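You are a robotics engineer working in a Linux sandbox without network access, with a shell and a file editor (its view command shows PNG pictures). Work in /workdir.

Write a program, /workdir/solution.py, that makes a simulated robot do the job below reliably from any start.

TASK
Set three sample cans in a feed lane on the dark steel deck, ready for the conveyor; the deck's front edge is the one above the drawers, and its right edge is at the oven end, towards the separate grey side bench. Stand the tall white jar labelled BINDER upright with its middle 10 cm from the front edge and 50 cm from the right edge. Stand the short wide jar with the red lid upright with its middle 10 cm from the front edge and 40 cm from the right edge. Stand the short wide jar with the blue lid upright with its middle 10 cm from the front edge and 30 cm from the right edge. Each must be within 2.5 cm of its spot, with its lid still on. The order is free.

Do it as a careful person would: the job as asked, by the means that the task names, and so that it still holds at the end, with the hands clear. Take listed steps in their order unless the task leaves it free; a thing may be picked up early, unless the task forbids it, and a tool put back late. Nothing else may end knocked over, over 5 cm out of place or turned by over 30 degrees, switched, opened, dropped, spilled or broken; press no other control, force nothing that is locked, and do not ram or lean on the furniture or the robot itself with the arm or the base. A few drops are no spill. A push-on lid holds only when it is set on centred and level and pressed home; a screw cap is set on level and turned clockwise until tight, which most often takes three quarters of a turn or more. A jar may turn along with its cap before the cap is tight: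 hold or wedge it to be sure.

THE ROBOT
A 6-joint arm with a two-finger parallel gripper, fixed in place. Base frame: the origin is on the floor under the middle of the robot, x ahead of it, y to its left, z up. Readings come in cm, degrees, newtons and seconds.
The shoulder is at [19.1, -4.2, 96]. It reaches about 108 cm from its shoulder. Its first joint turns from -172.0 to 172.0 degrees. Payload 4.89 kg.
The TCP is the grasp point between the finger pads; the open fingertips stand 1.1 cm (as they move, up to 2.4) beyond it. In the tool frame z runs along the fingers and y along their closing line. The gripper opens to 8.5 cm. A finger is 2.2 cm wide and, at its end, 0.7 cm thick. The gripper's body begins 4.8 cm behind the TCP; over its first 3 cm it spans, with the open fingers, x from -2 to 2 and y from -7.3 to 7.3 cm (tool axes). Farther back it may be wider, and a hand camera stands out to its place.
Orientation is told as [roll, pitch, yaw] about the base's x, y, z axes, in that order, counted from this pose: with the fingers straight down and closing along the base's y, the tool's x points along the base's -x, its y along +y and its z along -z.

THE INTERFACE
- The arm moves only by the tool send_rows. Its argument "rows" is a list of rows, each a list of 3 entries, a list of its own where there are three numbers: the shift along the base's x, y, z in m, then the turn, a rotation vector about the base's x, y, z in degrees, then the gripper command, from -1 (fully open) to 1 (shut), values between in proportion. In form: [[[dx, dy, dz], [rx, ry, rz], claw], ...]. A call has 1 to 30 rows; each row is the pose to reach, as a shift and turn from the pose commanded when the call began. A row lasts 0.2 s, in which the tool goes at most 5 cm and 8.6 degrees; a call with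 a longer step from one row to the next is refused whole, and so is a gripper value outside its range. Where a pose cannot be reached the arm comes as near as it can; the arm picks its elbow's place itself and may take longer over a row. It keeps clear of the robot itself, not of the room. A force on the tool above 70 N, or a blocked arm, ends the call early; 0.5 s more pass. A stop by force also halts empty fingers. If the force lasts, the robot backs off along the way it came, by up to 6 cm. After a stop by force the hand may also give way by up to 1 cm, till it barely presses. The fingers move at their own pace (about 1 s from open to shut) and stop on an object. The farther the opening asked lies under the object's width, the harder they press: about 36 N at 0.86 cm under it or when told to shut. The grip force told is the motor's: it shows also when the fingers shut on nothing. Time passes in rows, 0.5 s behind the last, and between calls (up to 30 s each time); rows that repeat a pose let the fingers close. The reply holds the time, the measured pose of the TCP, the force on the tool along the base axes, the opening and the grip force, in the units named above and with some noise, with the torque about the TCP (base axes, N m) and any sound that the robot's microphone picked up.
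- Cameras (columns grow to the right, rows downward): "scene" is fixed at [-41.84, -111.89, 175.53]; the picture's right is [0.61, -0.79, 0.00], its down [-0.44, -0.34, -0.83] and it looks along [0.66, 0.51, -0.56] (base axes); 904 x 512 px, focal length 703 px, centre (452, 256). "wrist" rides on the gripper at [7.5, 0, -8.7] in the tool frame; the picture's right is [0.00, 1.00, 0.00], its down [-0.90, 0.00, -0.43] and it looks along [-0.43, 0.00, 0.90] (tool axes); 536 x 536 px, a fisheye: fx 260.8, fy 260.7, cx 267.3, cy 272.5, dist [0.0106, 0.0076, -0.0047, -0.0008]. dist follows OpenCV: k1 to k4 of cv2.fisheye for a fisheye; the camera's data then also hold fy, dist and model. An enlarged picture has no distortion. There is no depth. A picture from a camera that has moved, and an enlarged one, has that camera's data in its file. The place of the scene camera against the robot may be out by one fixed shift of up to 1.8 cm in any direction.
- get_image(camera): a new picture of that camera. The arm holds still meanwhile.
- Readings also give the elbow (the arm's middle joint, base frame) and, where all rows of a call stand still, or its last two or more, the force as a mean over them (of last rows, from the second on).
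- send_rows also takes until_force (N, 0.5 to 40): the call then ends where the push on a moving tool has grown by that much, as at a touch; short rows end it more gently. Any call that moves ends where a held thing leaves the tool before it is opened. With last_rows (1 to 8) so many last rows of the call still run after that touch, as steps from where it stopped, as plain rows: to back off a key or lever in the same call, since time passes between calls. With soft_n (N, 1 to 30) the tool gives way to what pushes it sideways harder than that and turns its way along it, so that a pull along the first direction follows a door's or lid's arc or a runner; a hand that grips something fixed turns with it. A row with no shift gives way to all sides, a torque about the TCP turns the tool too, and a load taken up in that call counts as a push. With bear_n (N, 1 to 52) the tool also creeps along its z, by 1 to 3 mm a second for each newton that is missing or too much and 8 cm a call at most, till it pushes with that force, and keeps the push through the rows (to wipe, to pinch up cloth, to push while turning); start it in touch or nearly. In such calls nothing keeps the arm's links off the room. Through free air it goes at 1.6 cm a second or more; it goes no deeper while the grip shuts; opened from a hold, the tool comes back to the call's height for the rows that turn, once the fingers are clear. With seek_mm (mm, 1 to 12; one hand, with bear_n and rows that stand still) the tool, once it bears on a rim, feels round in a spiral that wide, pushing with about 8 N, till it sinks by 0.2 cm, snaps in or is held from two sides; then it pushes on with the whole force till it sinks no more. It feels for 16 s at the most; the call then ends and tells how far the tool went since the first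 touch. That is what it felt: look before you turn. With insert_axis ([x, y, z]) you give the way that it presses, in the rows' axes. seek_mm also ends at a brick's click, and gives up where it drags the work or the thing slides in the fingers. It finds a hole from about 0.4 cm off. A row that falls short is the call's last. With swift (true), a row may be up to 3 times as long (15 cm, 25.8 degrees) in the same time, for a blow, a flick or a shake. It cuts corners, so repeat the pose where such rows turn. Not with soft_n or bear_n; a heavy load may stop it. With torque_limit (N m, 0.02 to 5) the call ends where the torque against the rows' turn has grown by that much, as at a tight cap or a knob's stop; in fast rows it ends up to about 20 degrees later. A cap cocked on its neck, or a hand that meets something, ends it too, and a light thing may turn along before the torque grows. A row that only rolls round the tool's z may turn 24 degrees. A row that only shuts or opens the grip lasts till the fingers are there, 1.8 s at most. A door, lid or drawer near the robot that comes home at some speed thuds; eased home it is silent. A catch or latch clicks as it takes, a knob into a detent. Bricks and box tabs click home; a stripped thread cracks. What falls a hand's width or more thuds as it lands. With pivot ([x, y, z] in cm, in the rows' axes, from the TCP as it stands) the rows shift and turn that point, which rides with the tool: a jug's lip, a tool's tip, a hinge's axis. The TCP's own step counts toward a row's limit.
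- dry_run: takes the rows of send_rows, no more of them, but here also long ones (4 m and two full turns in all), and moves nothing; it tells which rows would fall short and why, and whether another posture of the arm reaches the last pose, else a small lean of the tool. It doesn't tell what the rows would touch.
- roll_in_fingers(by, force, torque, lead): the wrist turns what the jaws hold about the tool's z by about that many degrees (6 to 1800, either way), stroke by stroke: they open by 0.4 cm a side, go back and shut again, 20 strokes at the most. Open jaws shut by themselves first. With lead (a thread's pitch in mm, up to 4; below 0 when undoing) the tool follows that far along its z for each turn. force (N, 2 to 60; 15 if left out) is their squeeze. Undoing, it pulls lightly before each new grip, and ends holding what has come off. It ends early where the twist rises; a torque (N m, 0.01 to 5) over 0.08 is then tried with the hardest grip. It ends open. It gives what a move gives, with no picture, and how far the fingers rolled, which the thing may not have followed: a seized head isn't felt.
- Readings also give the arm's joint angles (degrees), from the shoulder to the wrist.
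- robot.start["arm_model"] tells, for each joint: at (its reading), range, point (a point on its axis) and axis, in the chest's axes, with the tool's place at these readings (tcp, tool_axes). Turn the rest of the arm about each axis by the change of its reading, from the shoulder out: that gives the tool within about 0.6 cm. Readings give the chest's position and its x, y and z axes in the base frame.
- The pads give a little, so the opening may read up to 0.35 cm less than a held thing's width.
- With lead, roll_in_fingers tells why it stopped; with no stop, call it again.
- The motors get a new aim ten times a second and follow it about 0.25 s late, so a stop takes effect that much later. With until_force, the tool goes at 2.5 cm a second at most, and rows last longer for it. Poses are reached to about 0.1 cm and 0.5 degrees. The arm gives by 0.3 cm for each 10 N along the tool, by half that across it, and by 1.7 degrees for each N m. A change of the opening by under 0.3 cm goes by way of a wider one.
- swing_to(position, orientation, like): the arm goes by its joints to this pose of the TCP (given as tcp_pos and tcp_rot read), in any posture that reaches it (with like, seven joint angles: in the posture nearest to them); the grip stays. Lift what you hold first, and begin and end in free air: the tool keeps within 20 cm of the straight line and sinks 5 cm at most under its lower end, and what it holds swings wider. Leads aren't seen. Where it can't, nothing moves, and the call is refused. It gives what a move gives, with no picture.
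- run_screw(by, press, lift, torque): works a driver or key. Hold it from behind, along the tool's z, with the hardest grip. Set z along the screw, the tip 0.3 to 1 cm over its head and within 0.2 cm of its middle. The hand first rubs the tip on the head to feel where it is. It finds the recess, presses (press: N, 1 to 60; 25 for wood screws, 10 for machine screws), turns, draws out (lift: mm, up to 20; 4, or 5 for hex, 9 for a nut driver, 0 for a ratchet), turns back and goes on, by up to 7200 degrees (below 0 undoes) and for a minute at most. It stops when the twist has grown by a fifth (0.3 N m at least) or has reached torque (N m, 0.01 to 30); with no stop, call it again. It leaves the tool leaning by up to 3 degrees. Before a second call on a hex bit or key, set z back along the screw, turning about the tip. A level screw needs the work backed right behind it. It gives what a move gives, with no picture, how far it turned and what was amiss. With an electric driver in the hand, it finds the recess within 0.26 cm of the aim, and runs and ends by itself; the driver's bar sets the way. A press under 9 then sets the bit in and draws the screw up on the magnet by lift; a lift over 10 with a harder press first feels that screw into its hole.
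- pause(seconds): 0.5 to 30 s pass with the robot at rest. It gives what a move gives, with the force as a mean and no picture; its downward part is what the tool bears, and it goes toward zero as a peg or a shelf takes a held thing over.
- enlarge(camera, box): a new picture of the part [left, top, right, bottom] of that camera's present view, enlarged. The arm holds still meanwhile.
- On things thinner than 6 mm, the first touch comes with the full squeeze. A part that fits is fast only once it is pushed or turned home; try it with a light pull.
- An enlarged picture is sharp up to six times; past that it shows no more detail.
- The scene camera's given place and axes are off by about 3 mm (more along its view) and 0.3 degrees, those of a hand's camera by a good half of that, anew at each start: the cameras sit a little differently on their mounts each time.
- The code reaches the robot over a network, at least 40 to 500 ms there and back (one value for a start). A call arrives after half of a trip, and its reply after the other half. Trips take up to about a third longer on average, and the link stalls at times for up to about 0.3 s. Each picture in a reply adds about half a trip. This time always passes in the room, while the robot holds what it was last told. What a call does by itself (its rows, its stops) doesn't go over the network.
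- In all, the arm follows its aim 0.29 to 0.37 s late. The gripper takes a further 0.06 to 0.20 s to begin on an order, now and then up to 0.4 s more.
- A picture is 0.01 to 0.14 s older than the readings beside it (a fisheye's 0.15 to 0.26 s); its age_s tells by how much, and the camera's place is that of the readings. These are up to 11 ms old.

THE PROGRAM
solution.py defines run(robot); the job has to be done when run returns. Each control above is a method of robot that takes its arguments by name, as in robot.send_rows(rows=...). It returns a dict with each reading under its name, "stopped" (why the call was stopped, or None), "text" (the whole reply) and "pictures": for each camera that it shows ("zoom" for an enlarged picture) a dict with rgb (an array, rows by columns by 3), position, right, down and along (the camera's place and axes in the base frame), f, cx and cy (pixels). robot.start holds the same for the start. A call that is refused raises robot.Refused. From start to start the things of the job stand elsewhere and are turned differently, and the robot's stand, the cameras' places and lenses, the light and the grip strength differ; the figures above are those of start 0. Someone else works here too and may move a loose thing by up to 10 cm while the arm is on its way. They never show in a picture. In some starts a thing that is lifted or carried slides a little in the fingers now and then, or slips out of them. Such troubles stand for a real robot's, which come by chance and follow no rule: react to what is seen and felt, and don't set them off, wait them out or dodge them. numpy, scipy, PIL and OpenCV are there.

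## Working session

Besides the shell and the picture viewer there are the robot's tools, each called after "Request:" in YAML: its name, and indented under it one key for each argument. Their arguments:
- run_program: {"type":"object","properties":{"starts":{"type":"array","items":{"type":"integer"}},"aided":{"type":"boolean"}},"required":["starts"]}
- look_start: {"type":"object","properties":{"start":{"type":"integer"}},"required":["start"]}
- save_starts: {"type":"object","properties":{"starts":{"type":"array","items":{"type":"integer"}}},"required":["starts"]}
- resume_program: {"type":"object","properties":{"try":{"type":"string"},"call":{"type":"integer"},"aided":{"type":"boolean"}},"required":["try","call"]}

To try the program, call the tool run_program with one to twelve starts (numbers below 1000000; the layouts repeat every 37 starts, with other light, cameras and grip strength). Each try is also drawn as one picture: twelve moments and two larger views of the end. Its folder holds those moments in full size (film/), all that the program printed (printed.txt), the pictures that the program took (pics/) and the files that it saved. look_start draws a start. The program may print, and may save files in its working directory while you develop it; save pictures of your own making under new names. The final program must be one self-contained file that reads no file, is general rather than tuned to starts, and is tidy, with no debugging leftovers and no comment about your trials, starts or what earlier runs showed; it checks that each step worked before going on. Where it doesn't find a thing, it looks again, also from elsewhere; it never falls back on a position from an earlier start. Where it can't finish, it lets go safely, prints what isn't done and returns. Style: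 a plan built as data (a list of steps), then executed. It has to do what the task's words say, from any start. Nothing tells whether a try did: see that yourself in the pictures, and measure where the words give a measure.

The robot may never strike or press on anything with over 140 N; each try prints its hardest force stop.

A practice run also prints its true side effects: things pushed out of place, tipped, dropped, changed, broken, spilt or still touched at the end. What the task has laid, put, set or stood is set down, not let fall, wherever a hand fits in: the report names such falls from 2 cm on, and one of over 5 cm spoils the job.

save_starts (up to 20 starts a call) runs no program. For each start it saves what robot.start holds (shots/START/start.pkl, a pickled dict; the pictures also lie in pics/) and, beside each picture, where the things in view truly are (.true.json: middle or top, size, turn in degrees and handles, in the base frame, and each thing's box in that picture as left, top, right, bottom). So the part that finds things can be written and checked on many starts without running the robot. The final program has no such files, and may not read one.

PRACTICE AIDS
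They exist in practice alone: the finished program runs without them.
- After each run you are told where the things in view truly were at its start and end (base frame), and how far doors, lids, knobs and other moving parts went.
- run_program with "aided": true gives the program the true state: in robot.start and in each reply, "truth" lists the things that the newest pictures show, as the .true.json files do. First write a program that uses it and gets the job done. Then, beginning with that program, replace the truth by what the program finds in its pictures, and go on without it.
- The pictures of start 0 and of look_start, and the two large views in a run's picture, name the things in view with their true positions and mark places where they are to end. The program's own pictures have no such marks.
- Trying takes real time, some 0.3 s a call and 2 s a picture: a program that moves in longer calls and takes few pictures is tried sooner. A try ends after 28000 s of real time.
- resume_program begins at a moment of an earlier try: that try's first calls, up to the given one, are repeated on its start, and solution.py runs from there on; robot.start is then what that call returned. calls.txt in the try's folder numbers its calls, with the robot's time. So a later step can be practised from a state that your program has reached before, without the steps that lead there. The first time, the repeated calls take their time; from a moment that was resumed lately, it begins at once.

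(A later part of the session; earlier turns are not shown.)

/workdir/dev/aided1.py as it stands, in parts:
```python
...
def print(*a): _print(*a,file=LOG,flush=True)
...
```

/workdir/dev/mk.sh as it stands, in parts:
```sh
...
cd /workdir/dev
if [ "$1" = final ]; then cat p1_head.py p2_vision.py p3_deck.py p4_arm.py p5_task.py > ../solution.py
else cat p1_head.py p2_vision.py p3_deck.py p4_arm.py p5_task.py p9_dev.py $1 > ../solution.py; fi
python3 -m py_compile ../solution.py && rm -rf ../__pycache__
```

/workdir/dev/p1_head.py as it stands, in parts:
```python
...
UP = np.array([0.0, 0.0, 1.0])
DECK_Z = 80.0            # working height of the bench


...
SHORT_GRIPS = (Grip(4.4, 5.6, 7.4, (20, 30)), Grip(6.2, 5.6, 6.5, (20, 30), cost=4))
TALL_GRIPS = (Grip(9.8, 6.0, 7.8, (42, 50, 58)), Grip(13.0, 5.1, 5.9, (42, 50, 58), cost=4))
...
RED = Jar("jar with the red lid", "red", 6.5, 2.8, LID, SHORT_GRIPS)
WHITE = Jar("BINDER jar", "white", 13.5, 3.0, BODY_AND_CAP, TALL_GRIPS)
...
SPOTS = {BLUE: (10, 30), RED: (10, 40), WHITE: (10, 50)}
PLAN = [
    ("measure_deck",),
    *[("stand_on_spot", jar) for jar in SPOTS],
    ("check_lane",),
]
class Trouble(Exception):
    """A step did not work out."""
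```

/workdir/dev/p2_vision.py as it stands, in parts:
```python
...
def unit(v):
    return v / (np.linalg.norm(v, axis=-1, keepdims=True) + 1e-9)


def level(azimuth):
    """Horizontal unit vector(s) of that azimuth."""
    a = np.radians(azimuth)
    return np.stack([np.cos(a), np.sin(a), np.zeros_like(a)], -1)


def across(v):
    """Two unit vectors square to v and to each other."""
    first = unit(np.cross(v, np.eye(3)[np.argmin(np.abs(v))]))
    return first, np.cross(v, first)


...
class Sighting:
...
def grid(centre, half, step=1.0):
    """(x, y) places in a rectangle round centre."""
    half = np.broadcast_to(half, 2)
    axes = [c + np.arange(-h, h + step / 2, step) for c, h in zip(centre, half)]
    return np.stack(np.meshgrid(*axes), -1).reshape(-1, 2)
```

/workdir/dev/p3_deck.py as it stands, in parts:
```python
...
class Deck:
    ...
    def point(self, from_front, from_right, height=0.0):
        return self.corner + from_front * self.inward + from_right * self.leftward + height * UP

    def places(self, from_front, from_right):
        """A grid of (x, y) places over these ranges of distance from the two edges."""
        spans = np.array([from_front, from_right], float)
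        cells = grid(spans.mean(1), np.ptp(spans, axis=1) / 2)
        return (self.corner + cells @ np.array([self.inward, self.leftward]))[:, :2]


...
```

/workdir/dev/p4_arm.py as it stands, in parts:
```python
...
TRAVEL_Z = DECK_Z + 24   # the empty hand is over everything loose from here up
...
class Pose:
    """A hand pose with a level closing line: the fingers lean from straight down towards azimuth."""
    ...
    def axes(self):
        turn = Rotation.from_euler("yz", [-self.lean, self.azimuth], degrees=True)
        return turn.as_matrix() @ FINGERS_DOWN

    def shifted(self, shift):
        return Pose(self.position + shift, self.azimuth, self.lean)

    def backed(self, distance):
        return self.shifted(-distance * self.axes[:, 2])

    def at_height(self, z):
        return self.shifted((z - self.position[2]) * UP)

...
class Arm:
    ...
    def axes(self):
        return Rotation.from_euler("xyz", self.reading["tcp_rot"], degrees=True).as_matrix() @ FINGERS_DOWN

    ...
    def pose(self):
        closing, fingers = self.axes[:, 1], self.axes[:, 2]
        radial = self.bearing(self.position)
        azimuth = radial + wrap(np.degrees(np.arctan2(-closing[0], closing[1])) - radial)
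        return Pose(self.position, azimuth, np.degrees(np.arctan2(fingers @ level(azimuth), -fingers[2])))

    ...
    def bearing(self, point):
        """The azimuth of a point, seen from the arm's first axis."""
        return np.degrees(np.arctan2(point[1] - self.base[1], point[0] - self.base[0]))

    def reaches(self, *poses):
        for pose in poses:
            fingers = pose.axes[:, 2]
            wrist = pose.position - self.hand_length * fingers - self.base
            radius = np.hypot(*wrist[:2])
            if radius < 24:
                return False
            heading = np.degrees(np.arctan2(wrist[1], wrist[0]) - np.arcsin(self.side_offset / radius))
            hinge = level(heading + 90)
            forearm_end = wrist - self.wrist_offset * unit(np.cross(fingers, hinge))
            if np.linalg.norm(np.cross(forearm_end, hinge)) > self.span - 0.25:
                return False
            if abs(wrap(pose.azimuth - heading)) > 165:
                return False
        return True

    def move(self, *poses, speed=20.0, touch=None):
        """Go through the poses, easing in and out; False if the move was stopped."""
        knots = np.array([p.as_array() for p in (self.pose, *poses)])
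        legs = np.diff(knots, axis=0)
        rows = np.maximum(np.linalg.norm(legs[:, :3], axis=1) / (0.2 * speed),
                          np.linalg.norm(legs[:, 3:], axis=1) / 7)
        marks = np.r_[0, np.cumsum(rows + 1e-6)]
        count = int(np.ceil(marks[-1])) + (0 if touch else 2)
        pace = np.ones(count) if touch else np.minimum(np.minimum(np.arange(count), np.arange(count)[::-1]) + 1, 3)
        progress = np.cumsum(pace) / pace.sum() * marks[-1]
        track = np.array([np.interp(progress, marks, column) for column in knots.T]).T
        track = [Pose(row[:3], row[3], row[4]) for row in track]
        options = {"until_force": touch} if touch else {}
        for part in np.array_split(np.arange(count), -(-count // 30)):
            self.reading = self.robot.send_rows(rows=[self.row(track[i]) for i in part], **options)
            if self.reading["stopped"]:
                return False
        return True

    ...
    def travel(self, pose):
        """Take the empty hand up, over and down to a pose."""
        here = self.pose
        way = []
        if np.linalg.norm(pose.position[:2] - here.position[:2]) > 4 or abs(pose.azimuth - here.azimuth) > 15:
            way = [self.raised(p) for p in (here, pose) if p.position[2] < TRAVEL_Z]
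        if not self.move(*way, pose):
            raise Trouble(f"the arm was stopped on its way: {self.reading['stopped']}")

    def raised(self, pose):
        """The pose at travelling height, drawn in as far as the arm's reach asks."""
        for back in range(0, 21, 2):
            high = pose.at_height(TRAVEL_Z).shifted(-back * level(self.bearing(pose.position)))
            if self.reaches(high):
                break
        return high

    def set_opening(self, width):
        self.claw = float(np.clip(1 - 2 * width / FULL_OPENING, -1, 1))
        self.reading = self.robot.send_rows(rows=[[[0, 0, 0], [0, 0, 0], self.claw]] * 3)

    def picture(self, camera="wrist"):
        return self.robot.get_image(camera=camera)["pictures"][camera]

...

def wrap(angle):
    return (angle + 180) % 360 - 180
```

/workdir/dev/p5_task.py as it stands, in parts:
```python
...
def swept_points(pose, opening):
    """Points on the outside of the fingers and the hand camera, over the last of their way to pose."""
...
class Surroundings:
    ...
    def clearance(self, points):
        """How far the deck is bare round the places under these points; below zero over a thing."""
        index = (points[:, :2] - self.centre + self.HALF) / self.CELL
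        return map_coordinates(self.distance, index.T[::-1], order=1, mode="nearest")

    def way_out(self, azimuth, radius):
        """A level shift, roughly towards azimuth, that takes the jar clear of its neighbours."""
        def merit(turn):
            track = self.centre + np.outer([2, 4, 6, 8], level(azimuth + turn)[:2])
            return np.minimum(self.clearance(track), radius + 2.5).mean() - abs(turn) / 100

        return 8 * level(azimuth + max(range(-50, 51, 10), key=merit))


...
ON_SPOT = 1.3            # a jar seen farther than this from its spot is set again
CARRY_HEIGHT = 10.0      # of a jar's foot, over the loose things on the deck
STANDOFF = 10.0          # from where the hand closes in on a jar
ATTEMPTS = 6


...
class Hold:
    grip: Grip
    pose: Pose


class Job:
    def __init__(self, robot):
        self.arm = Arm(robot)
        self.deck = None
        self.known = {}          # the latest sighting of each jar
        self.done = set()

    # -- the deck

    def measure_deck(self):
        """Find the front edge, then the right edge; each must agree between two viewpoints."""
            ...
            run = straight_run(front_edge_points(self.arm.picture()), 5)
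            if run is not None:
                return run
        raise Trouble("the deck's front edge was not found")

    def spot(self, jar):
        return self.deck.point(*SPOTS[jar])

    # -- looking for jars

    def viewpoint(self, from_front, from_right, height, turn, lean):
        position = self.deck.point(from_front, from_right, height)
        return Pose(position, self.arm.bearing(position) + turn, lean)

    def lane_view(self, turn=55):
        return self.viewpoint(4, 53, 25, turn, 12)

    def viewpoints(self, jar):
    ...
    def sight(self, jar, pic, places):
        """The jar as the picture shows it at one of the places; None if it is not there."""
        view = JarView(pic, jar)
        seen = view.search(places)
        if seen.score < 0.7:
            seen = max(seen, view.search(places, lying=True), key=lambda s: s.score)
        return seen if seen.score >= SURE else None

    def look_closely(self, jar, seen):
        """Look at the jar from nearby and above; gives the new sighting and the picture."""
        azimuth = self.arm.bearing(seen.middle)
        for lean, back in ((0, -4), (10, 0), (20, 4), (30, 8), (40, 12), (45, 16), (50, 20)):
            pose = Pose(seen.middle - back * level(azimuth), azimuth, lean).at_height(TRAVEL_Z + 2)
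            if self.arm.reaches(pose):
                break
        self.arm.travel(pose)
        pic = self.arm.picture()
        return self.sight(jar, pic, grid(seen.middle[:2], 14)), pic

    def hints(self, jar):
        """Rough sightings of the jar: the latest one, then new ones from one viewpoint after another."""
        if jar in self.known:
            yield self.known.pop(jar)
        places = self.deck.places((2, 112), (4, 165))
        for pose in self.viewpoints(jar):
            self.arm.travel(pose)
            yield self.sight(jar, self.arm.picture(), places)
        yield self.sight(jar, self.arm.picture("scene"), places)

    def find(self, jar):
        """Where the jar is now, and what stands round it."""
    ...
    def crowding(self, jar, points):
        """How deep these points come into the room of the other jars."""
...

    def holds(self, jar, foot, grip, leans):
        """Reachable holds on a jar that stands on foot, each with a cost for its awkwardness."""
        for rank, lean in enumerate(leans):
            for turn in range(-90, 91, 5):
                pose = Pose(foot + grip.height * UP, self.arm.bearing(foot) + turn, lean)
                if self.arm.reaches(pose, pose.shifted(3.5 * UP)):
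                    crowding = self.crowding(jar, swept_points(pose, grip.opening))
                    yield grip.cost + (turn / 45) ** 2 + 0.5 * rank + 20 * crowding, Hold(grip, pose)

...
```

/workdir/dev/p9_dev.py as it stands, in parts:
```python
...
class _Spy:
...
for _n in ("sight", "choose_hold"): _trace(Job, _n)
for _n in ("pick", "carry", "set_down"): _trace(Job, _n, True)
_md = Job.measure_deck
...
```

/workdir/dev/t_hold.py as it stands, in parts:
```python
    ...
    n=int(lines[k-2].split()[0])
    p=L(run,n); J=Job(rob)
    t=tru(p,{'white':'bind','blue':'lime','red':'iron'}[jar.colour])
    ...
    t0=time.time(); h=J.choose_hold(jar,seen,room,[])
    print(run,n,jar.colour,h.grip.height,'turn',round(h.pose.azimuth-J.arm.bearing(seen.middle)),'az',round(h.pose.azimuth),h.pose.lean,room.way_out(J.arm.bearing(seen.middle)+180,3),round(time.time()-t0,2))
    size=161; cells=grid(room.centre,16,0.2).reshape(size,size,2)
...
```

View /workdir/dev/m0.png

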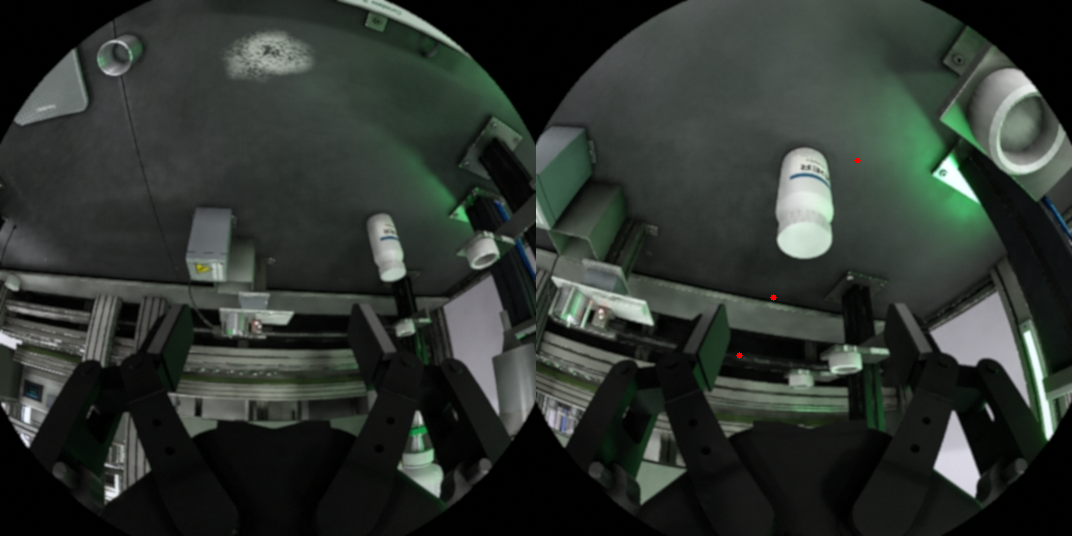

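```bash
cd /workdir/dev
python3 - <<'E'
s=open('p1_head.py').read()
s=s.replace('''DECK_Z = 80.0            # working height of the bench
''','''
# The bench. Places on it are given from its front edge and from its right edge.
DECK_Z = 80.0
FIXTURES = (((46, 150.5), (68, 200)), ((38, 0), (120, 50)))    # corners of the dosing station and of the oven
PASSAGE = ((60, 92), (28, 76))                                 # from the back to the front, past the tall things
SPARE_PLACE = (16, 72)                                         # bare deck, for a jar that has to wait or be turned
''')
open('p1_head.py','w').write(s)

s=open('p3_deck.py').read()
s=s.replace('''    def places(self''','''    def distances(self, points):
        """From the front edge and from the right edge."""
        return (points - self.corner) @ np.array([self.inward, self.leftward]).T

    def places(self''')
open('p3_deck.py','w').write(s)

s=open('p4_arm.py').read()
old=s[s.index("    def reaches("):s.index("    def move(")]
new='''    def reaches(self, pose):
        fingers = pose.axes[:, 2]
        wrist = pose.position - self.hand_length * fingers - self.base
        radius = np.hypot(*wrist[:2])
        if radius < 24:
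            return False
        heading = azimuth_of(wrist) - np.degrees(np.arcsin(self.side_offset / radius))
        hinge = level(heading + 90)
        forearm_end = wrist - self.wrist_offset * unit(np.cross(fingers, hinge))
        return np.linalg.norm(np.cross(forearm_end, hinge)) < self.span - 0.25 and abs(pose.azimuth - heading) < 160

'''
s=s.replace(old,new)
s=s.replace('''        return np.degrees(np.arctan2(point[1] - self.base[1], point[0] - self.base[0]))
''','''        return azimuth_of(point - self.base)
''')
s=s.replace("radial + wrap(np.degrees(np.arctan2(-closing[0], closing[1])) - radial)","nearest_turn(azimuth_of(closing) - 90, self.bearing(self.position))")
s=s.replace("        radial = self.bearing(self.position)\n","")
s=s.replace('False if the move was stopped."""','False if the move was stopped or fell short."""')
s=s.replace('''            if self.reading["stopped"]:
                return False
''','''            if self.reading["stopped"] or np.linalg.norm(track[part[-1]].position - self.position) > 1.5:
                return False
''')
s=s.replace('''raise Trouble(f"the arm was stopped on its way: {self.reading['stopped']}")''','''raise Trouble(f"the arm did not get through: {self.reading['stopped'] or 'it fell short'}")''')
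s=s[:s.index("def wrap(")]
open('p4_arm.py','w').write(s)

s=open('p2_vision.py').read()
s=s.replace('''def across(v):''','''def azimuth_of(v):
    return np.degrees(np.arctan2(v[1], v[0]))


def nearest_turn(angle, to):
    """The angle, give or take full turns, that lies nearest to another."""
    return to + (angle - to + 180) % 360 - 180


def across(v):''')
open('p2_vision.py','w').write(s)

s=open('p5_task.py').read()
s=s.replace('''    def way_out(self, azimuth, radius):
        """A level shift, roughly towards azimuth, that takes the jar clear of its neighbours."""
        def merit(turn):
            track = self.centre + np.outer([2, 4, 6, 8], level(azimuth + turn)[:2])
            return np.minimum(self.clearance(track), radius + 2.5).mean() - abs(turn) / 100

        return 8 * level(azimuth + max(range(-50, 51, 10), key=merit))
''','''    def ways_out(self, azimuth, radius):
        """Level shifts, roughly towards azimuth; first those that keep the jar clearest of its neighbours."""
        def drawback(turn):
            track = self.centre + np.outer([2, 4, 6, 8], level(azimuth + turn)[:2])
            return abs(turn) / 100 - np.minimum(self.clearance(track), radius + 2.5).mean()

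        return [8 * level(azimuth + turn) for turn in sorted(range(-50, 51, 10), key=drawback)]
''')
s=s.replace("CARRY_HEIGHT = 10.0 ","CARRY_HEIGHT = 8.0  ")
s=s.replace("ATTEMPTS = 6\n","WRIST_ROOM = 7.0         # between the hand's axis and a fixture\nTIPPING_LEAN = -50       # a lying jar taken with this lean is upright a quarter turn later\nATTEMPTS = 8\n")
s=s.replace('''    grip: Grip
    pose: Pose

''','''    grip: Grip
    pose: Pose
    cost: float          # how awkward it is

''')
s=s.replace('''        self.done = set()
''','''        self.done = set()
        self.held = None         # the grip on the jar in the hand
''')
s=s.replace('''    # -- looking for jars
''','''    def fits(self, pose):
        """Whether the arm reaches the pose, and can back off from it, clear of the fixtures."""
        spine = np.linspace(pose.position, pose.backed(self.arm.hand_length + STANDOFF).position, 15)
        places = self.deck.distances(spine)
        gaps = [np.linalg.norm(places - np.clip(places, *corners), axis=1) for corners in FIXTURES]
        return np.min(gaps) > WRIST_ROOM and self.arm.reaches(pose)

    # -- looking for jars
''')
old=s[s.index("    def look_closely("):s.index("    def hints(")]
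s=s.replace(old,'''    def look_closely(self, jar, seen):
        """Look at the jar from nearby and above; gives the new sighting and the picture."""
        for lean, back in ((0, -4), (10, 0), (20, 4), (30, 8), (40, 12), (45, 16), (50, 20)):
            for turn in (0, 10, -10, 20, -20, 35, -35):
                azimuth = self.arm.bearing(seen.middle) + turn
                pose = Pose(seen.middle - back * level(azimuth), azimuth, lean).at_height(TRAVEL_Z + 2)
                if self.fits(pose):
                    self.arm.travel(pose)
                    pic = self.arm.picture()
                    return self.sight(jar, pic, grid(seen.middle[:2], 14)), pic
        return None, None

''')
s=s[:s.index("    def holds(")]+'''    def holds(self, jar, grip, poses):
        """Holds for those of the (pose, cost) pairs from which the jar can be lifted."""
        return [Hold(grip, pose, cost + 20 * self.crowding(jar, swept_points(pose, grip.opening)))
                for pose, cost in poses if self.fits(pose) and self.fits(pose.shifted(CARRY_HEIGHT * UP))]

    def upright_holds(self, jar, foot, grip, leans):
        return self.holds(jar, grip, [
            (Pose(foot + grip.height * UP, self.arm.bearing(foot) + turn, lean),
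             grip.cost + (turn / 45) ** 2 + 0.5 * rank)
            for rank, lean in enumerate(leans) for turn in range(-90, 91, 5)])

    def lying_holds(self, jar, seen):
        """One hold from which a lying jar can be tipped upright, and others that serve to turn it first."""
        grip = jar.grips[0]
        position = seen.middle + (grip.height - jar.height / 2) * seen.axis
        return self.holds(jar, grip, [
            (Pose(position, nearest_turn(azimuth_of(seen.axis) + flip, self.arm.bearing(position)), lean), cost)
            for flip, lean, cost in ((0, TIPPING_LEAN, 0), (0, 0, 5), (180, 0, 5), (0, 35, 7), (180, 35, 7))])

    def choose_hold(self, jar, seen, room, failed):
        """The hold that keeps the hand clearest of what stands round the jar."""
        def drawback(hold):
            points = swept_points(hold.pose, hold.grip.opening)
            lowness = np.clip((DECK_Z + jar.height + 0.5 - points[:, 2]) / 2, 0, 1)
            overlap = np.max(lowness * np.clip(0.6 - room.clearance(points), 0, 2))
            repeats = sum(hold.grip is other.grip and hold.pose.axes[:, 2] @ other.pose.axes[:, 2] > 0.95
                          and abs(hold.pose.azimuth - other.pose.azimuth) < 12 for other in failed)
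            return hold.cost + 10 * overlap + 8 * repeats

        if seen.upright:
            foot = seen.middle - jar.height / 2 * UP
            options = [hold for grip in jar.grips for hold in self.upright_holds(jar, foot, grip, grip.leans)]
        else:
            options = self.lying_holds(jar, seen)
        if not options:
            raise Trouble(f"the {jar.name} is out of reach")
        return min(options, key=drawback)

    def standing_pose(self, jar, foot, grip, lean):
        """The hand's pose when the jar that it holds stands on foot."""
        options = self.upright_holds(jar, foot, grip, [lean])
        if not options:
            raise Trouble(f"the place for the {jar.name} is out of reach")
        return min(options, key=lambda hold: hold.cost).pose

    def destination(self, jar, seen, hold):
        """Where this hold takes the jar: to its spot, or lying to the spare place with its lid inward."""
        if seen.upright:
            return self.standing_pose(jar, self.spot(jar), hold.grip, hold.pose.lean)
        if hold.pose.lean == TIPPING_LEAN:
            return self.standing_pose(jar, self.spot(jar), hold.grip, TIPPING_LEAN + 90)
        azimuth = hold.pose.azimuth - azimuth_of(seen.axis) + azimuth_of(self.deck.inward)
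        place = self.deck.point(*SPARE_PLACE, jar.radius)
        return Pose(place, nearest_turn(azimuth, self.arm.bearing(place)), hold.pose.lean)

    # -- picking and placing

    def holding(self):
        """Whether the shut fingers are still kept apart by a jar."""
        return self.held is not None and 3.5 < self.arm.opening < 6.6

    def close_in(self, jar, hold):
        """Bring the open fingers round the jar, looking again on the way; False if that fails."""
        self.arm.travel(hold.pose.backed(STANDOFF))
        self.arm.set_opening(hold.grip.opening)
        for stages in ((6.0,), (5.5, 0.0)):
            before = self.known[jar]
            seen = self.sight(jar, self.arm.picture(), grid(before.middle[:2], 4))
            if seen is None or seen.axis @ before.axis < 0.96 or np.linalg.norm(seen.middle - before.middle) > 1.5:
                return False
            self.known[jar] = seen
            hold.pose = hold.pose.shifted(seen.middle - before.middle)
            if not self.arm.move(*map(hold.pose.backed, stages), speed=2.5, touch=6):
                return False
        return True

    def withdraw(self):
        """Back the open hand off along its fingers."""
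        here = self.arm.pose
        if here.position[2] < TRAVEL_Z - 4:
            self.arm.move(here.backed(STANDOFF), speed=10)

    def pick(self, jar, hold):
        """Take the jar; False if the hand stays empty, and then it is clear."""
        if self.close_in(jar, hold):
            self.arm.set_opening(0)
            if abs(self.arm.opening - hold.grip.width + 0.2) < 0.8:
                self.held = hold.grip
                return True
            self.arm.set_opening(hold.grip.opening)
        self.withdraw()
        return False

    def carry(self, jar, hold, room, target):
        """Lift the jar and take it over target; False if it was lost or stopped on the way."""
        top = max(hold.pose.position[2], target.position[2]) + CARRY_HEIGHT
        lifted = hold.pose.shifted(CARRY_HEIGHT * UP)
        outward = azimuth_of(-self.deck.inward)
        clear = (lifted.shifted(shift).at_height(top) for shift in room.ways_out(outward, jar.radius))
        way = []
        from_front = self.deck.distances(lifted.position)[0]
        if from_front > 22:
            way = [next(filter(self.fits, clear), lifted)]
            way += [self.viewpoint(*place, top - DECK_Z, 0, target.lean) for place in PASSAGE if from_front > place[0] + 5]
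        return (self.arm.move(lifted, speed=6) and self.holding()
                and self.arm.move(*way, target.at_height(top), speed=15) and self.holding())

    def lower(self, z):
        """Go down until something bears the jar; gives how far over z the hand is then."""
        self.arm.move(self.arm.pose.at_height(z - 1.2), speed=2, touch=4)
        return self.arm.position[2] - z

    def let_go(self):
        self.arm.set_opening(self.held.width + 2.2)
        self.held = None
        self.withdraw()

    def set_down(self, jar, target):
        """Set the jar down under the hand; if something is in its way there, on the spare place."""
        taken = self.holding() and self.lower(target.position[2]) > 4.5 and self.holding()
        if taken:
            spare = self.viewpoint(*SPARE_PLACE, target.position[2] - DECK_Z + CARRY_HEIGHT, 0, target.lean)
            self.arm.move(self.arm.pose.at_height(spare.position[2] + 2), spare, speed=10)
            self.lower(target.position[2])
        self.known[jar] = Sighting(self.arm.pose.at_height(DECK_Z + jar.height / 2).position, UP, 0)
        self.let_go()
        if taken:
            raise Trouble(f"something stands where the {jar.name} is to go")

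    def make_safe(self):
        """Set down whatever is in the hand and bring the hand up."""
        if self.holding():
            self.lower(DECK_Z + 3.5)
        if self.held is not None:
            self.let_go()
        self.arm.move(self.arm.raised(self.arm.pose), speed=10)

    # -- the steps

    def is_on_spot(self, jar, seen):
        return seen.upright and np.linalg.norm((seen.middle - self.spot(jar))[:2]) < ON_SPOT

    def inspect_lane(self, jars):
        """Look at the lane and note which of these jars stand on their spots."""
        self.done -= set(jars)
        for turn in (55, 30, 80):
            self.arm.travel(self.lane_view(turn))
            pic = self.arm.picture()
            for jar in jars:
                seen = self.sight(jar, pic, grid(self.spot(jar)[:2], 14))
                if seen is not None:
                    self.known[jar] = seen
                    jars = [other for other in jars if other is not jar]
                    if self.is_on_spot(jar, seen):
                        self.done.add(jar)
            if not jars:
                return

    def stand_on_spot(self, jar):
        """Bring the jar to its spot; gives whether it had to be touched for that."""
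        failed = []
        for attempt in range(ATTEMPTS):
            seen, room = self.find(jar)
            if self.is_on_spot(jar, seen):
                self.done.add(jar)
                return attempt > 0
            hold = self.choose_hold(jar, seen, room, failed)
            target = self.destination(jar, seen, hold)
            if not self.pick(jar, hold):
                failed.append(hold)
                continue
            arrived = self.carry(jar, hold, room, target)
            if not arrived and self.holding():
                failed.append(hold)
            self.set_down(jar, target)
            if arrived and np.linalg.norm((target.position - self.spot(jar))[:2]) < ON_SPOT:
                self.inspect_lane([jar])
                if jar in self.done:
                    return True
        raise Trouble(f"the {jar.name} could not be stood on its spot")

    def check_lane(self):
        """See that all jars still stand on their spots, and put right any that do not."""
        for _ in range(3):
            self.inspect_lane(list(SPOTS))
            if not any([self.attempt("stand_on_spot", jar) for jar in SPOTS if jar not in self.done]):
                return
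        self.inspect_lane(list(SPOTS))

    def attempt(self, step, *arguments):
        """Run one step; if it goes wrong, say so and leave the hand empty and clear."""
        try:
            return getattr(self, step)(*arguments)
        except (Trouble, self.arm.robot.Refused) as trouble:
            print(f"{step}: {trouble}")
            self.make_safe()
            return False


def run(robot):
    job = Job(robot)
    for step in PLAN:
        job.attempt(*step)
        if job.deck is None:
            break
    for jar in SPOTS:
        print(f"The {jar.name} {'stands' if jar in job.done else 'does NOT stand'} on its spot.")
'''
open('p5_task.py','w').write(s)
d=open('p9_dev.py').read()
d=d.replace('("pick", "carry", "set_down")','("pick", "carry")')
open('p9_dev.py','w').write(d)
E
sed -i 's/room.way_out(J.arm.bearing(seen.middle)+180,3)/room.ways_out(180,3)[0]/; s/J=Job(rob)$/J=Job(rob); st=[x for x in p["truth"] if x["name"].startswith("front deck")]; c=(st[0].get("top") or st[0]["centre"]) if st else [34,-30]; J.deck=Deck(np.array([c[0]-13,c[1]-83,80.]),level(0.))/' t_hold.py
cat > t_drop.py <<'E'

def run(robot):
    r0=robot; robot=_Spy(robot)
    J=Job(robot); a=J.arm
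    def T(name):
        r=robot.get_image(camera="wrist")
        t=[t for t in r["truth"] if t["name"]==name][0]
        return np.array(t["centre"]),t["tilt"]
    J.measure_deck()
    for jar in SPOTS: J.attempt("stand_on_spot",jar)
    for jar,name,g,lean in ((WHITE,"binder jar",TALL_GRIPS[0],42),(RED,"iron ore jar",SHORT_GRIPS[0],20)):
        out=[]
        for i in range(7):
            a.travel(J.viewpoint(10,70,28,0,8))
            c,tilt=T(name)
            if tilt>10: out.append("TILT %s %s"%(tilt,c)); break
            p=Pose(c*[1,1,0]+(80+g.height)*UP,a.bearing(c),lean)
            a.travel(p.backed(10)); a.set_opening(g.opening); a.move(p,speed=6); a.set_opening(0)
            ok=a.move(p.shifted(8*UP),speed=6)
            v=J.deck.distances(c)[1]; tv=55 if v>68 else 82
            q=J.viewpoint(15,tv,g.height+8,0,lean); d=unit(q.position-a.position)
            if ok:
                rows=[[(d*min(3*k-1.5,21)/100).tolist(),[0,0,0],1 if k<3 else -1] for k in range(1,9)]
                a.reading=robot.send_rows(rows=rows)
            else: out.append("LOST")
            a.set_opening(8.4); J.withdraw(); out.append("ok")
        print(jar.colour,out)
        if jar is WHITE: J.known.pop(WHITE,None); J.attempt("stand_on_spot",WHITE) if tilt>10 else None
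        if jar is WHITE and tilt<10:
            a.travel(J.viewpoint(10,70,28,0,8)); c,tilt=T(name); p=Pose(c*[1,1,0]+(80+g.height)*UP,a.bearing(c),lean)
            a.travel(p.backed(10)); a.move(p,speed=6); a.set_opening(0); q=J.viewpoint(62,115,g.height+10,0,42)
            a.move(p.shifted(10*UP),J.viewpoint(28,76,19.8,0,42),q); J.held=g; J.lower(89.8); J.let_go()
E
./mk.sh t_drop.py; python3 t_hold.py 010_start{55,61,40,52,73,68}:w 016_start200012:w 011_start1008:w
```

```text
010_start55 48 white 13.0 turn 5 az 11 42 [-7.52  2.74  0.  ] 0.27
010_start61 48 white 9.8 turn 30 az 24 42 [-8.  0.  0.] 0.34
010_start40 48 white 9.8 turn 5 az 19 50 [-8.  0.  0.] 0.15
010_start52 48 white 9.8 turn 0 az 3 42 [-8.  0.  0.] 0.22
010_start73 48 white 9.8 turn 20 az 19 42 [-8.  0.  0.] 0.44
010_start68 48 white 9.8 turn 0 az 6 42 [-8.  0.  0.] 0.4
016_start200012 30 white 9.8 turn 25 az 46 50 [-5.14  6.13  0.  ] 0.17
011_start1008 48 white 9.8 turn 25 az 21 58 [-8.  0.  0.] 0.14
```

Request:
run_program:
  starts: [200012,200005]
  aided: true

```text
start 200012: the program ran to its end; ended at 598 s after 246 calls; force stops 0; side effects: binder jar tipped; ore jar tipped; ore jar was dropped, not set down; picture: runs/017_start200012/film.png
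truly, at the start (base frame, cm): binder jar middle [104.1, 37.6, 86.6], turned -123.0 degrees; front deck strip top [34.0, -30.0, 80.0], turned -90.0 degrees; iron ore jar middle [51.5, -29.0, 83.1], turned -90.0 degrees; limestone jar middle [51.5, -37.5, 83.1], turned -90.0 degrees; vial cap middle [50.1, -19.8, 86.5], turned -90.0 degrees; vial cap middle [50.1, -15.6, 86.5], turned -90.0 degrees; jar lid middle [51.5, -29.0, 85.9], turned -90.0 degrees; vial cap middle [50.1, -11.4, 86.5], turned -90.0 degrees; rejected sample vial middle [50.1, -19.8, 83.5], turned -90.0 degrees; dosed sample vial middle [50.1, -15.6, 83.5], turned -90.0 degrees; vial cap middle [50.1, -7.2, 86.5], turned -90.0 degrees; jar lid middle [51.5, -37.5, 85.9], turned -90.0 degrees; sample vial middle [50.1, -11.4, 83.5], turned -90.0 degrees; small vial rack middle [52.2, -13.5, 82.1], turned -90.0 degrees; blank vial middle [54.3, -11.4, 83.5], turned -90.0 degrees; sample vial middle [50.1, -7.2, 83.5], turned -90.0 degrees
truly, at the end (base frame, cm): binder jar middle [33.9, -41.1, 82.9], turned -82.0 degrees; front deck strip top [34.0, -30.0, 80.0], turned -90.0 degrees; iron ore jar middle [33.7, -29.9, 82.6], turned -168.0 degrees; limestone jar middle [31.1, -82.8, 83.1], turned -123.0 degrees; jar cap middle [39.9, -40.3, 82.8], turned -82.0 degrees; jar lid middle [33.2, -27.2, 82.8], turned -168.0 degrees; sponge middle [53.0, -55.0, 81.6]; vial cap middle [50.1, -19.8, 86.5], turned -90.0 degrees; sample spoon middle [55.0, -46.5, 80.7], turned 0.0 degrees; rejected sample vial middle [50.1, -19.8, 83.5], turned -90.0 degrees; vial cap middle [50.1, -15.6, 86.5], turned -90.0 degrees; dosed sample vial middle [50.1, -15.6, 83.5], turned -90.0 degrees; porcelain crucible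 middle [64.0, -40.0, 82.0], turned -90.0 degrees; bench scale tare button middle [61.9, -30.5, 81.9], slid to -0.0 (shut 0.0, open 0.2); vial cap middle [50.1, -11.4, 86.5], turned -90.0 degrees; cup drawer middle [38.7, -35.6, 66.2], slid to 0.0 (shut 0.0, open 40.0)
truly, parts that move: bench scale tare button slides from 0 (shut) to 2 (open) mm: -0 at the start, -0 to -0 on the way, -0 at the end; oven door turns from 0 (shut) to 110 (open) degrees: 0 at the start, 0 to 0 on the way, 0 at the end; oven temperature dial turns from 0 (shut) to 270 (open) degrees: 0 at the start, 0 to 0 on the way, 0 at the end; oven switch turns from 0 (shut) to 60 (open) degrees: 0 at the start, 0 to 0 on the way, 0 at the end; cup drawer slides from 0 (shut) to 400 (open) mm: 0 at the start, 0 to 0 on the way, 0 at the end; flux cupboard door turns from 0 (shut) to 110 (open) degrees: 0 at the start, 0 to 0 on the way, 0 at the end; emergency stop button slides from 0 (shut) to 8 (open) mm: 0 at the start, 0 to 0 on the way, 0 at the end; front mixer button slides from 0 (shut) to 4 (open) mm: -0 at the start, -0 to -0 on the way, -0 at the end
deck [  21.12 -112.73] yaw 0.07
white ['ok', 'TILT 90 [ 37.2 -64.8  82.9]']
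! pick white call 107
! pick white call 141
stand_on_spot: the BINDER jar could not be stood on its spot
red ['ok', 'ok', 'ok', 'ok', 'ok', 'ok', 'TILT 86 [ 33.7 -29.9  82.6]']

start 200005: the program ran to its end; ended at 568 s after 206 calls; force stops 0; side effects: binder jar tipped; ore jar tipped; picture: runs/017_start200005/film.png
truly, at the start (base frame, cm): binder jar middle [90.3, 2.7, 86.6], turned -173.0 degrees; iron ore jar middle [51.5, -25.7, 83.1], turned -90.0 degrees; limestone jar middle [51.5, -34.2, 83.1], turned -90.0 degrees
truly, at the end (base frame, cm): binder jar middle [33.6, -40.8, 82.9], turned 89.0 degrees; front deck strip top [34.0, -30.0, 80.0], turned -90.0 degrees; iron ore jar middle [28.3, -51.1, 82.6], turned -63.0 degrees; limestone jar middle [30.9, -83.0, 83.1], turned -126.0 degrees; jar cap middle [39.6, -40.8, 82.8], turned 89.0 degrees; jar lid middle [26.0, -52.6, 82.8], turned -63.0 degrees; sponge middle [53.0, -51.7, 81.6]; sample spoon middle [55.0, -43.2, 80.7], turned 0.0 degrees; vial cap middle [50.1, -16.5, 86.5], turned -90.0 degrees; rejected sample vial middle [50.1, -16.5, 83.5], turned -90.0 degrees; vial cap middle [50.1, -12.3, 86.5], turned -90.0 degrees; porcelain crucible middle [64.0, -36.7, 82.0], turned -90.0 degrees; cup drawer middle [38.7, -35.6, 66.2], slid to 0.0 (shut 0.0, open 40.0); bench scale tare button middle [61.9, -27.2, 81.9], slid to -0.0 (shut 0.0, open 0.2); dosed sample vial middle [50.1, -12.3, 83.5], turned -90.0 degrees
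truly, parts that move: bench scale tare button slides from 0 (shut) to 2 (open) mm: -0 at the start, -0 to -0 on the way, -0 at the end; oven door turns from 0 (shut) to 110 (open) degrees: 0 at the start, 0 to 0 on the way, 0 at the end; oven temperature dial turns from 0 (shut) to 270 (open) degrees: 0 at the start, 0 to 0 on the way, 0 at the end; oven switch turns from 0 (shut) to 60 (open) degrees: 0 at the start, 0 to 0 on the way, 0 at the end; cup drawer slides from 0 (shut) to 400 (open) mm: 0 at the start, 0 to 0 on the way, 0 at the end; flux cupboard door turns from 0 (shut) to 110 (open) degrees: 0 at the start, 0 to 0 on the way, 0 at the end; emergency stop button slides from 0 (shut) to 8 (open) mm: 0 at the start, 0 to 0 on the way, 0 at the end; rear mixer button slides from 0 (shut) to 4 (open) mm: -0 at the start, -0 to -0 on the way, -0 at the end
deck [  20.97 -112.83] yaw -0.07
white ['ok', 'TILT 90 [ 38.8 -63.8  82.9]']
! pick white call 91
! pick white call 97
! pick white call 117
stand_on_spot: the BINDER jar could not be stood on its spot
red ['ok', 'ok', 'ok', 'TILT 86 [ 28.3 -51.1  82.6]']
```

```bash
cd /workdir; ls dev; cat dev/mk.sh; wc -l dev/p*.py
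```

```text
aided1.py
ana.py
good_013.py
kin.py
lib0.py
m0.png
m1.png
m2.png
m3.png
m4.png
mk.sh
mont.py
moved.py
p1_head.py
p2_vision.py
p3_deck.py
p4_arm.py
p5_task.py
p9_dev.py
pk.py
show.py
t2.py
t3.py
t_cyc.py
t_drop.py
t_edge.py
t_hold.py
t_jar.py
t_res.py
v.png
vis0.py
#!/bin/bash
cd /workdir/dev
if [ "$1" = final ]; then cat p1_head.py p2_vision.py p3_deck.py p4_arm.py p5_task.py > ../solution.py
else cat p1_head.py p2_vision.py p3_deck.py p4_arm.py p5_task.py p9_dev.py $1 > ../solution.py; fi
python3 -m py_compile ../solution.py && rm -rf ../__pycache__
   65 dev/p1_head.py
  187 dev/p2_vision.py
   73 dev/p3_deck.py
  136 dev/p4_arm.py
  402 dev/p5_task.py
   38 dev/p9_dev.py
    4 dev/pk.py
  905 total
```

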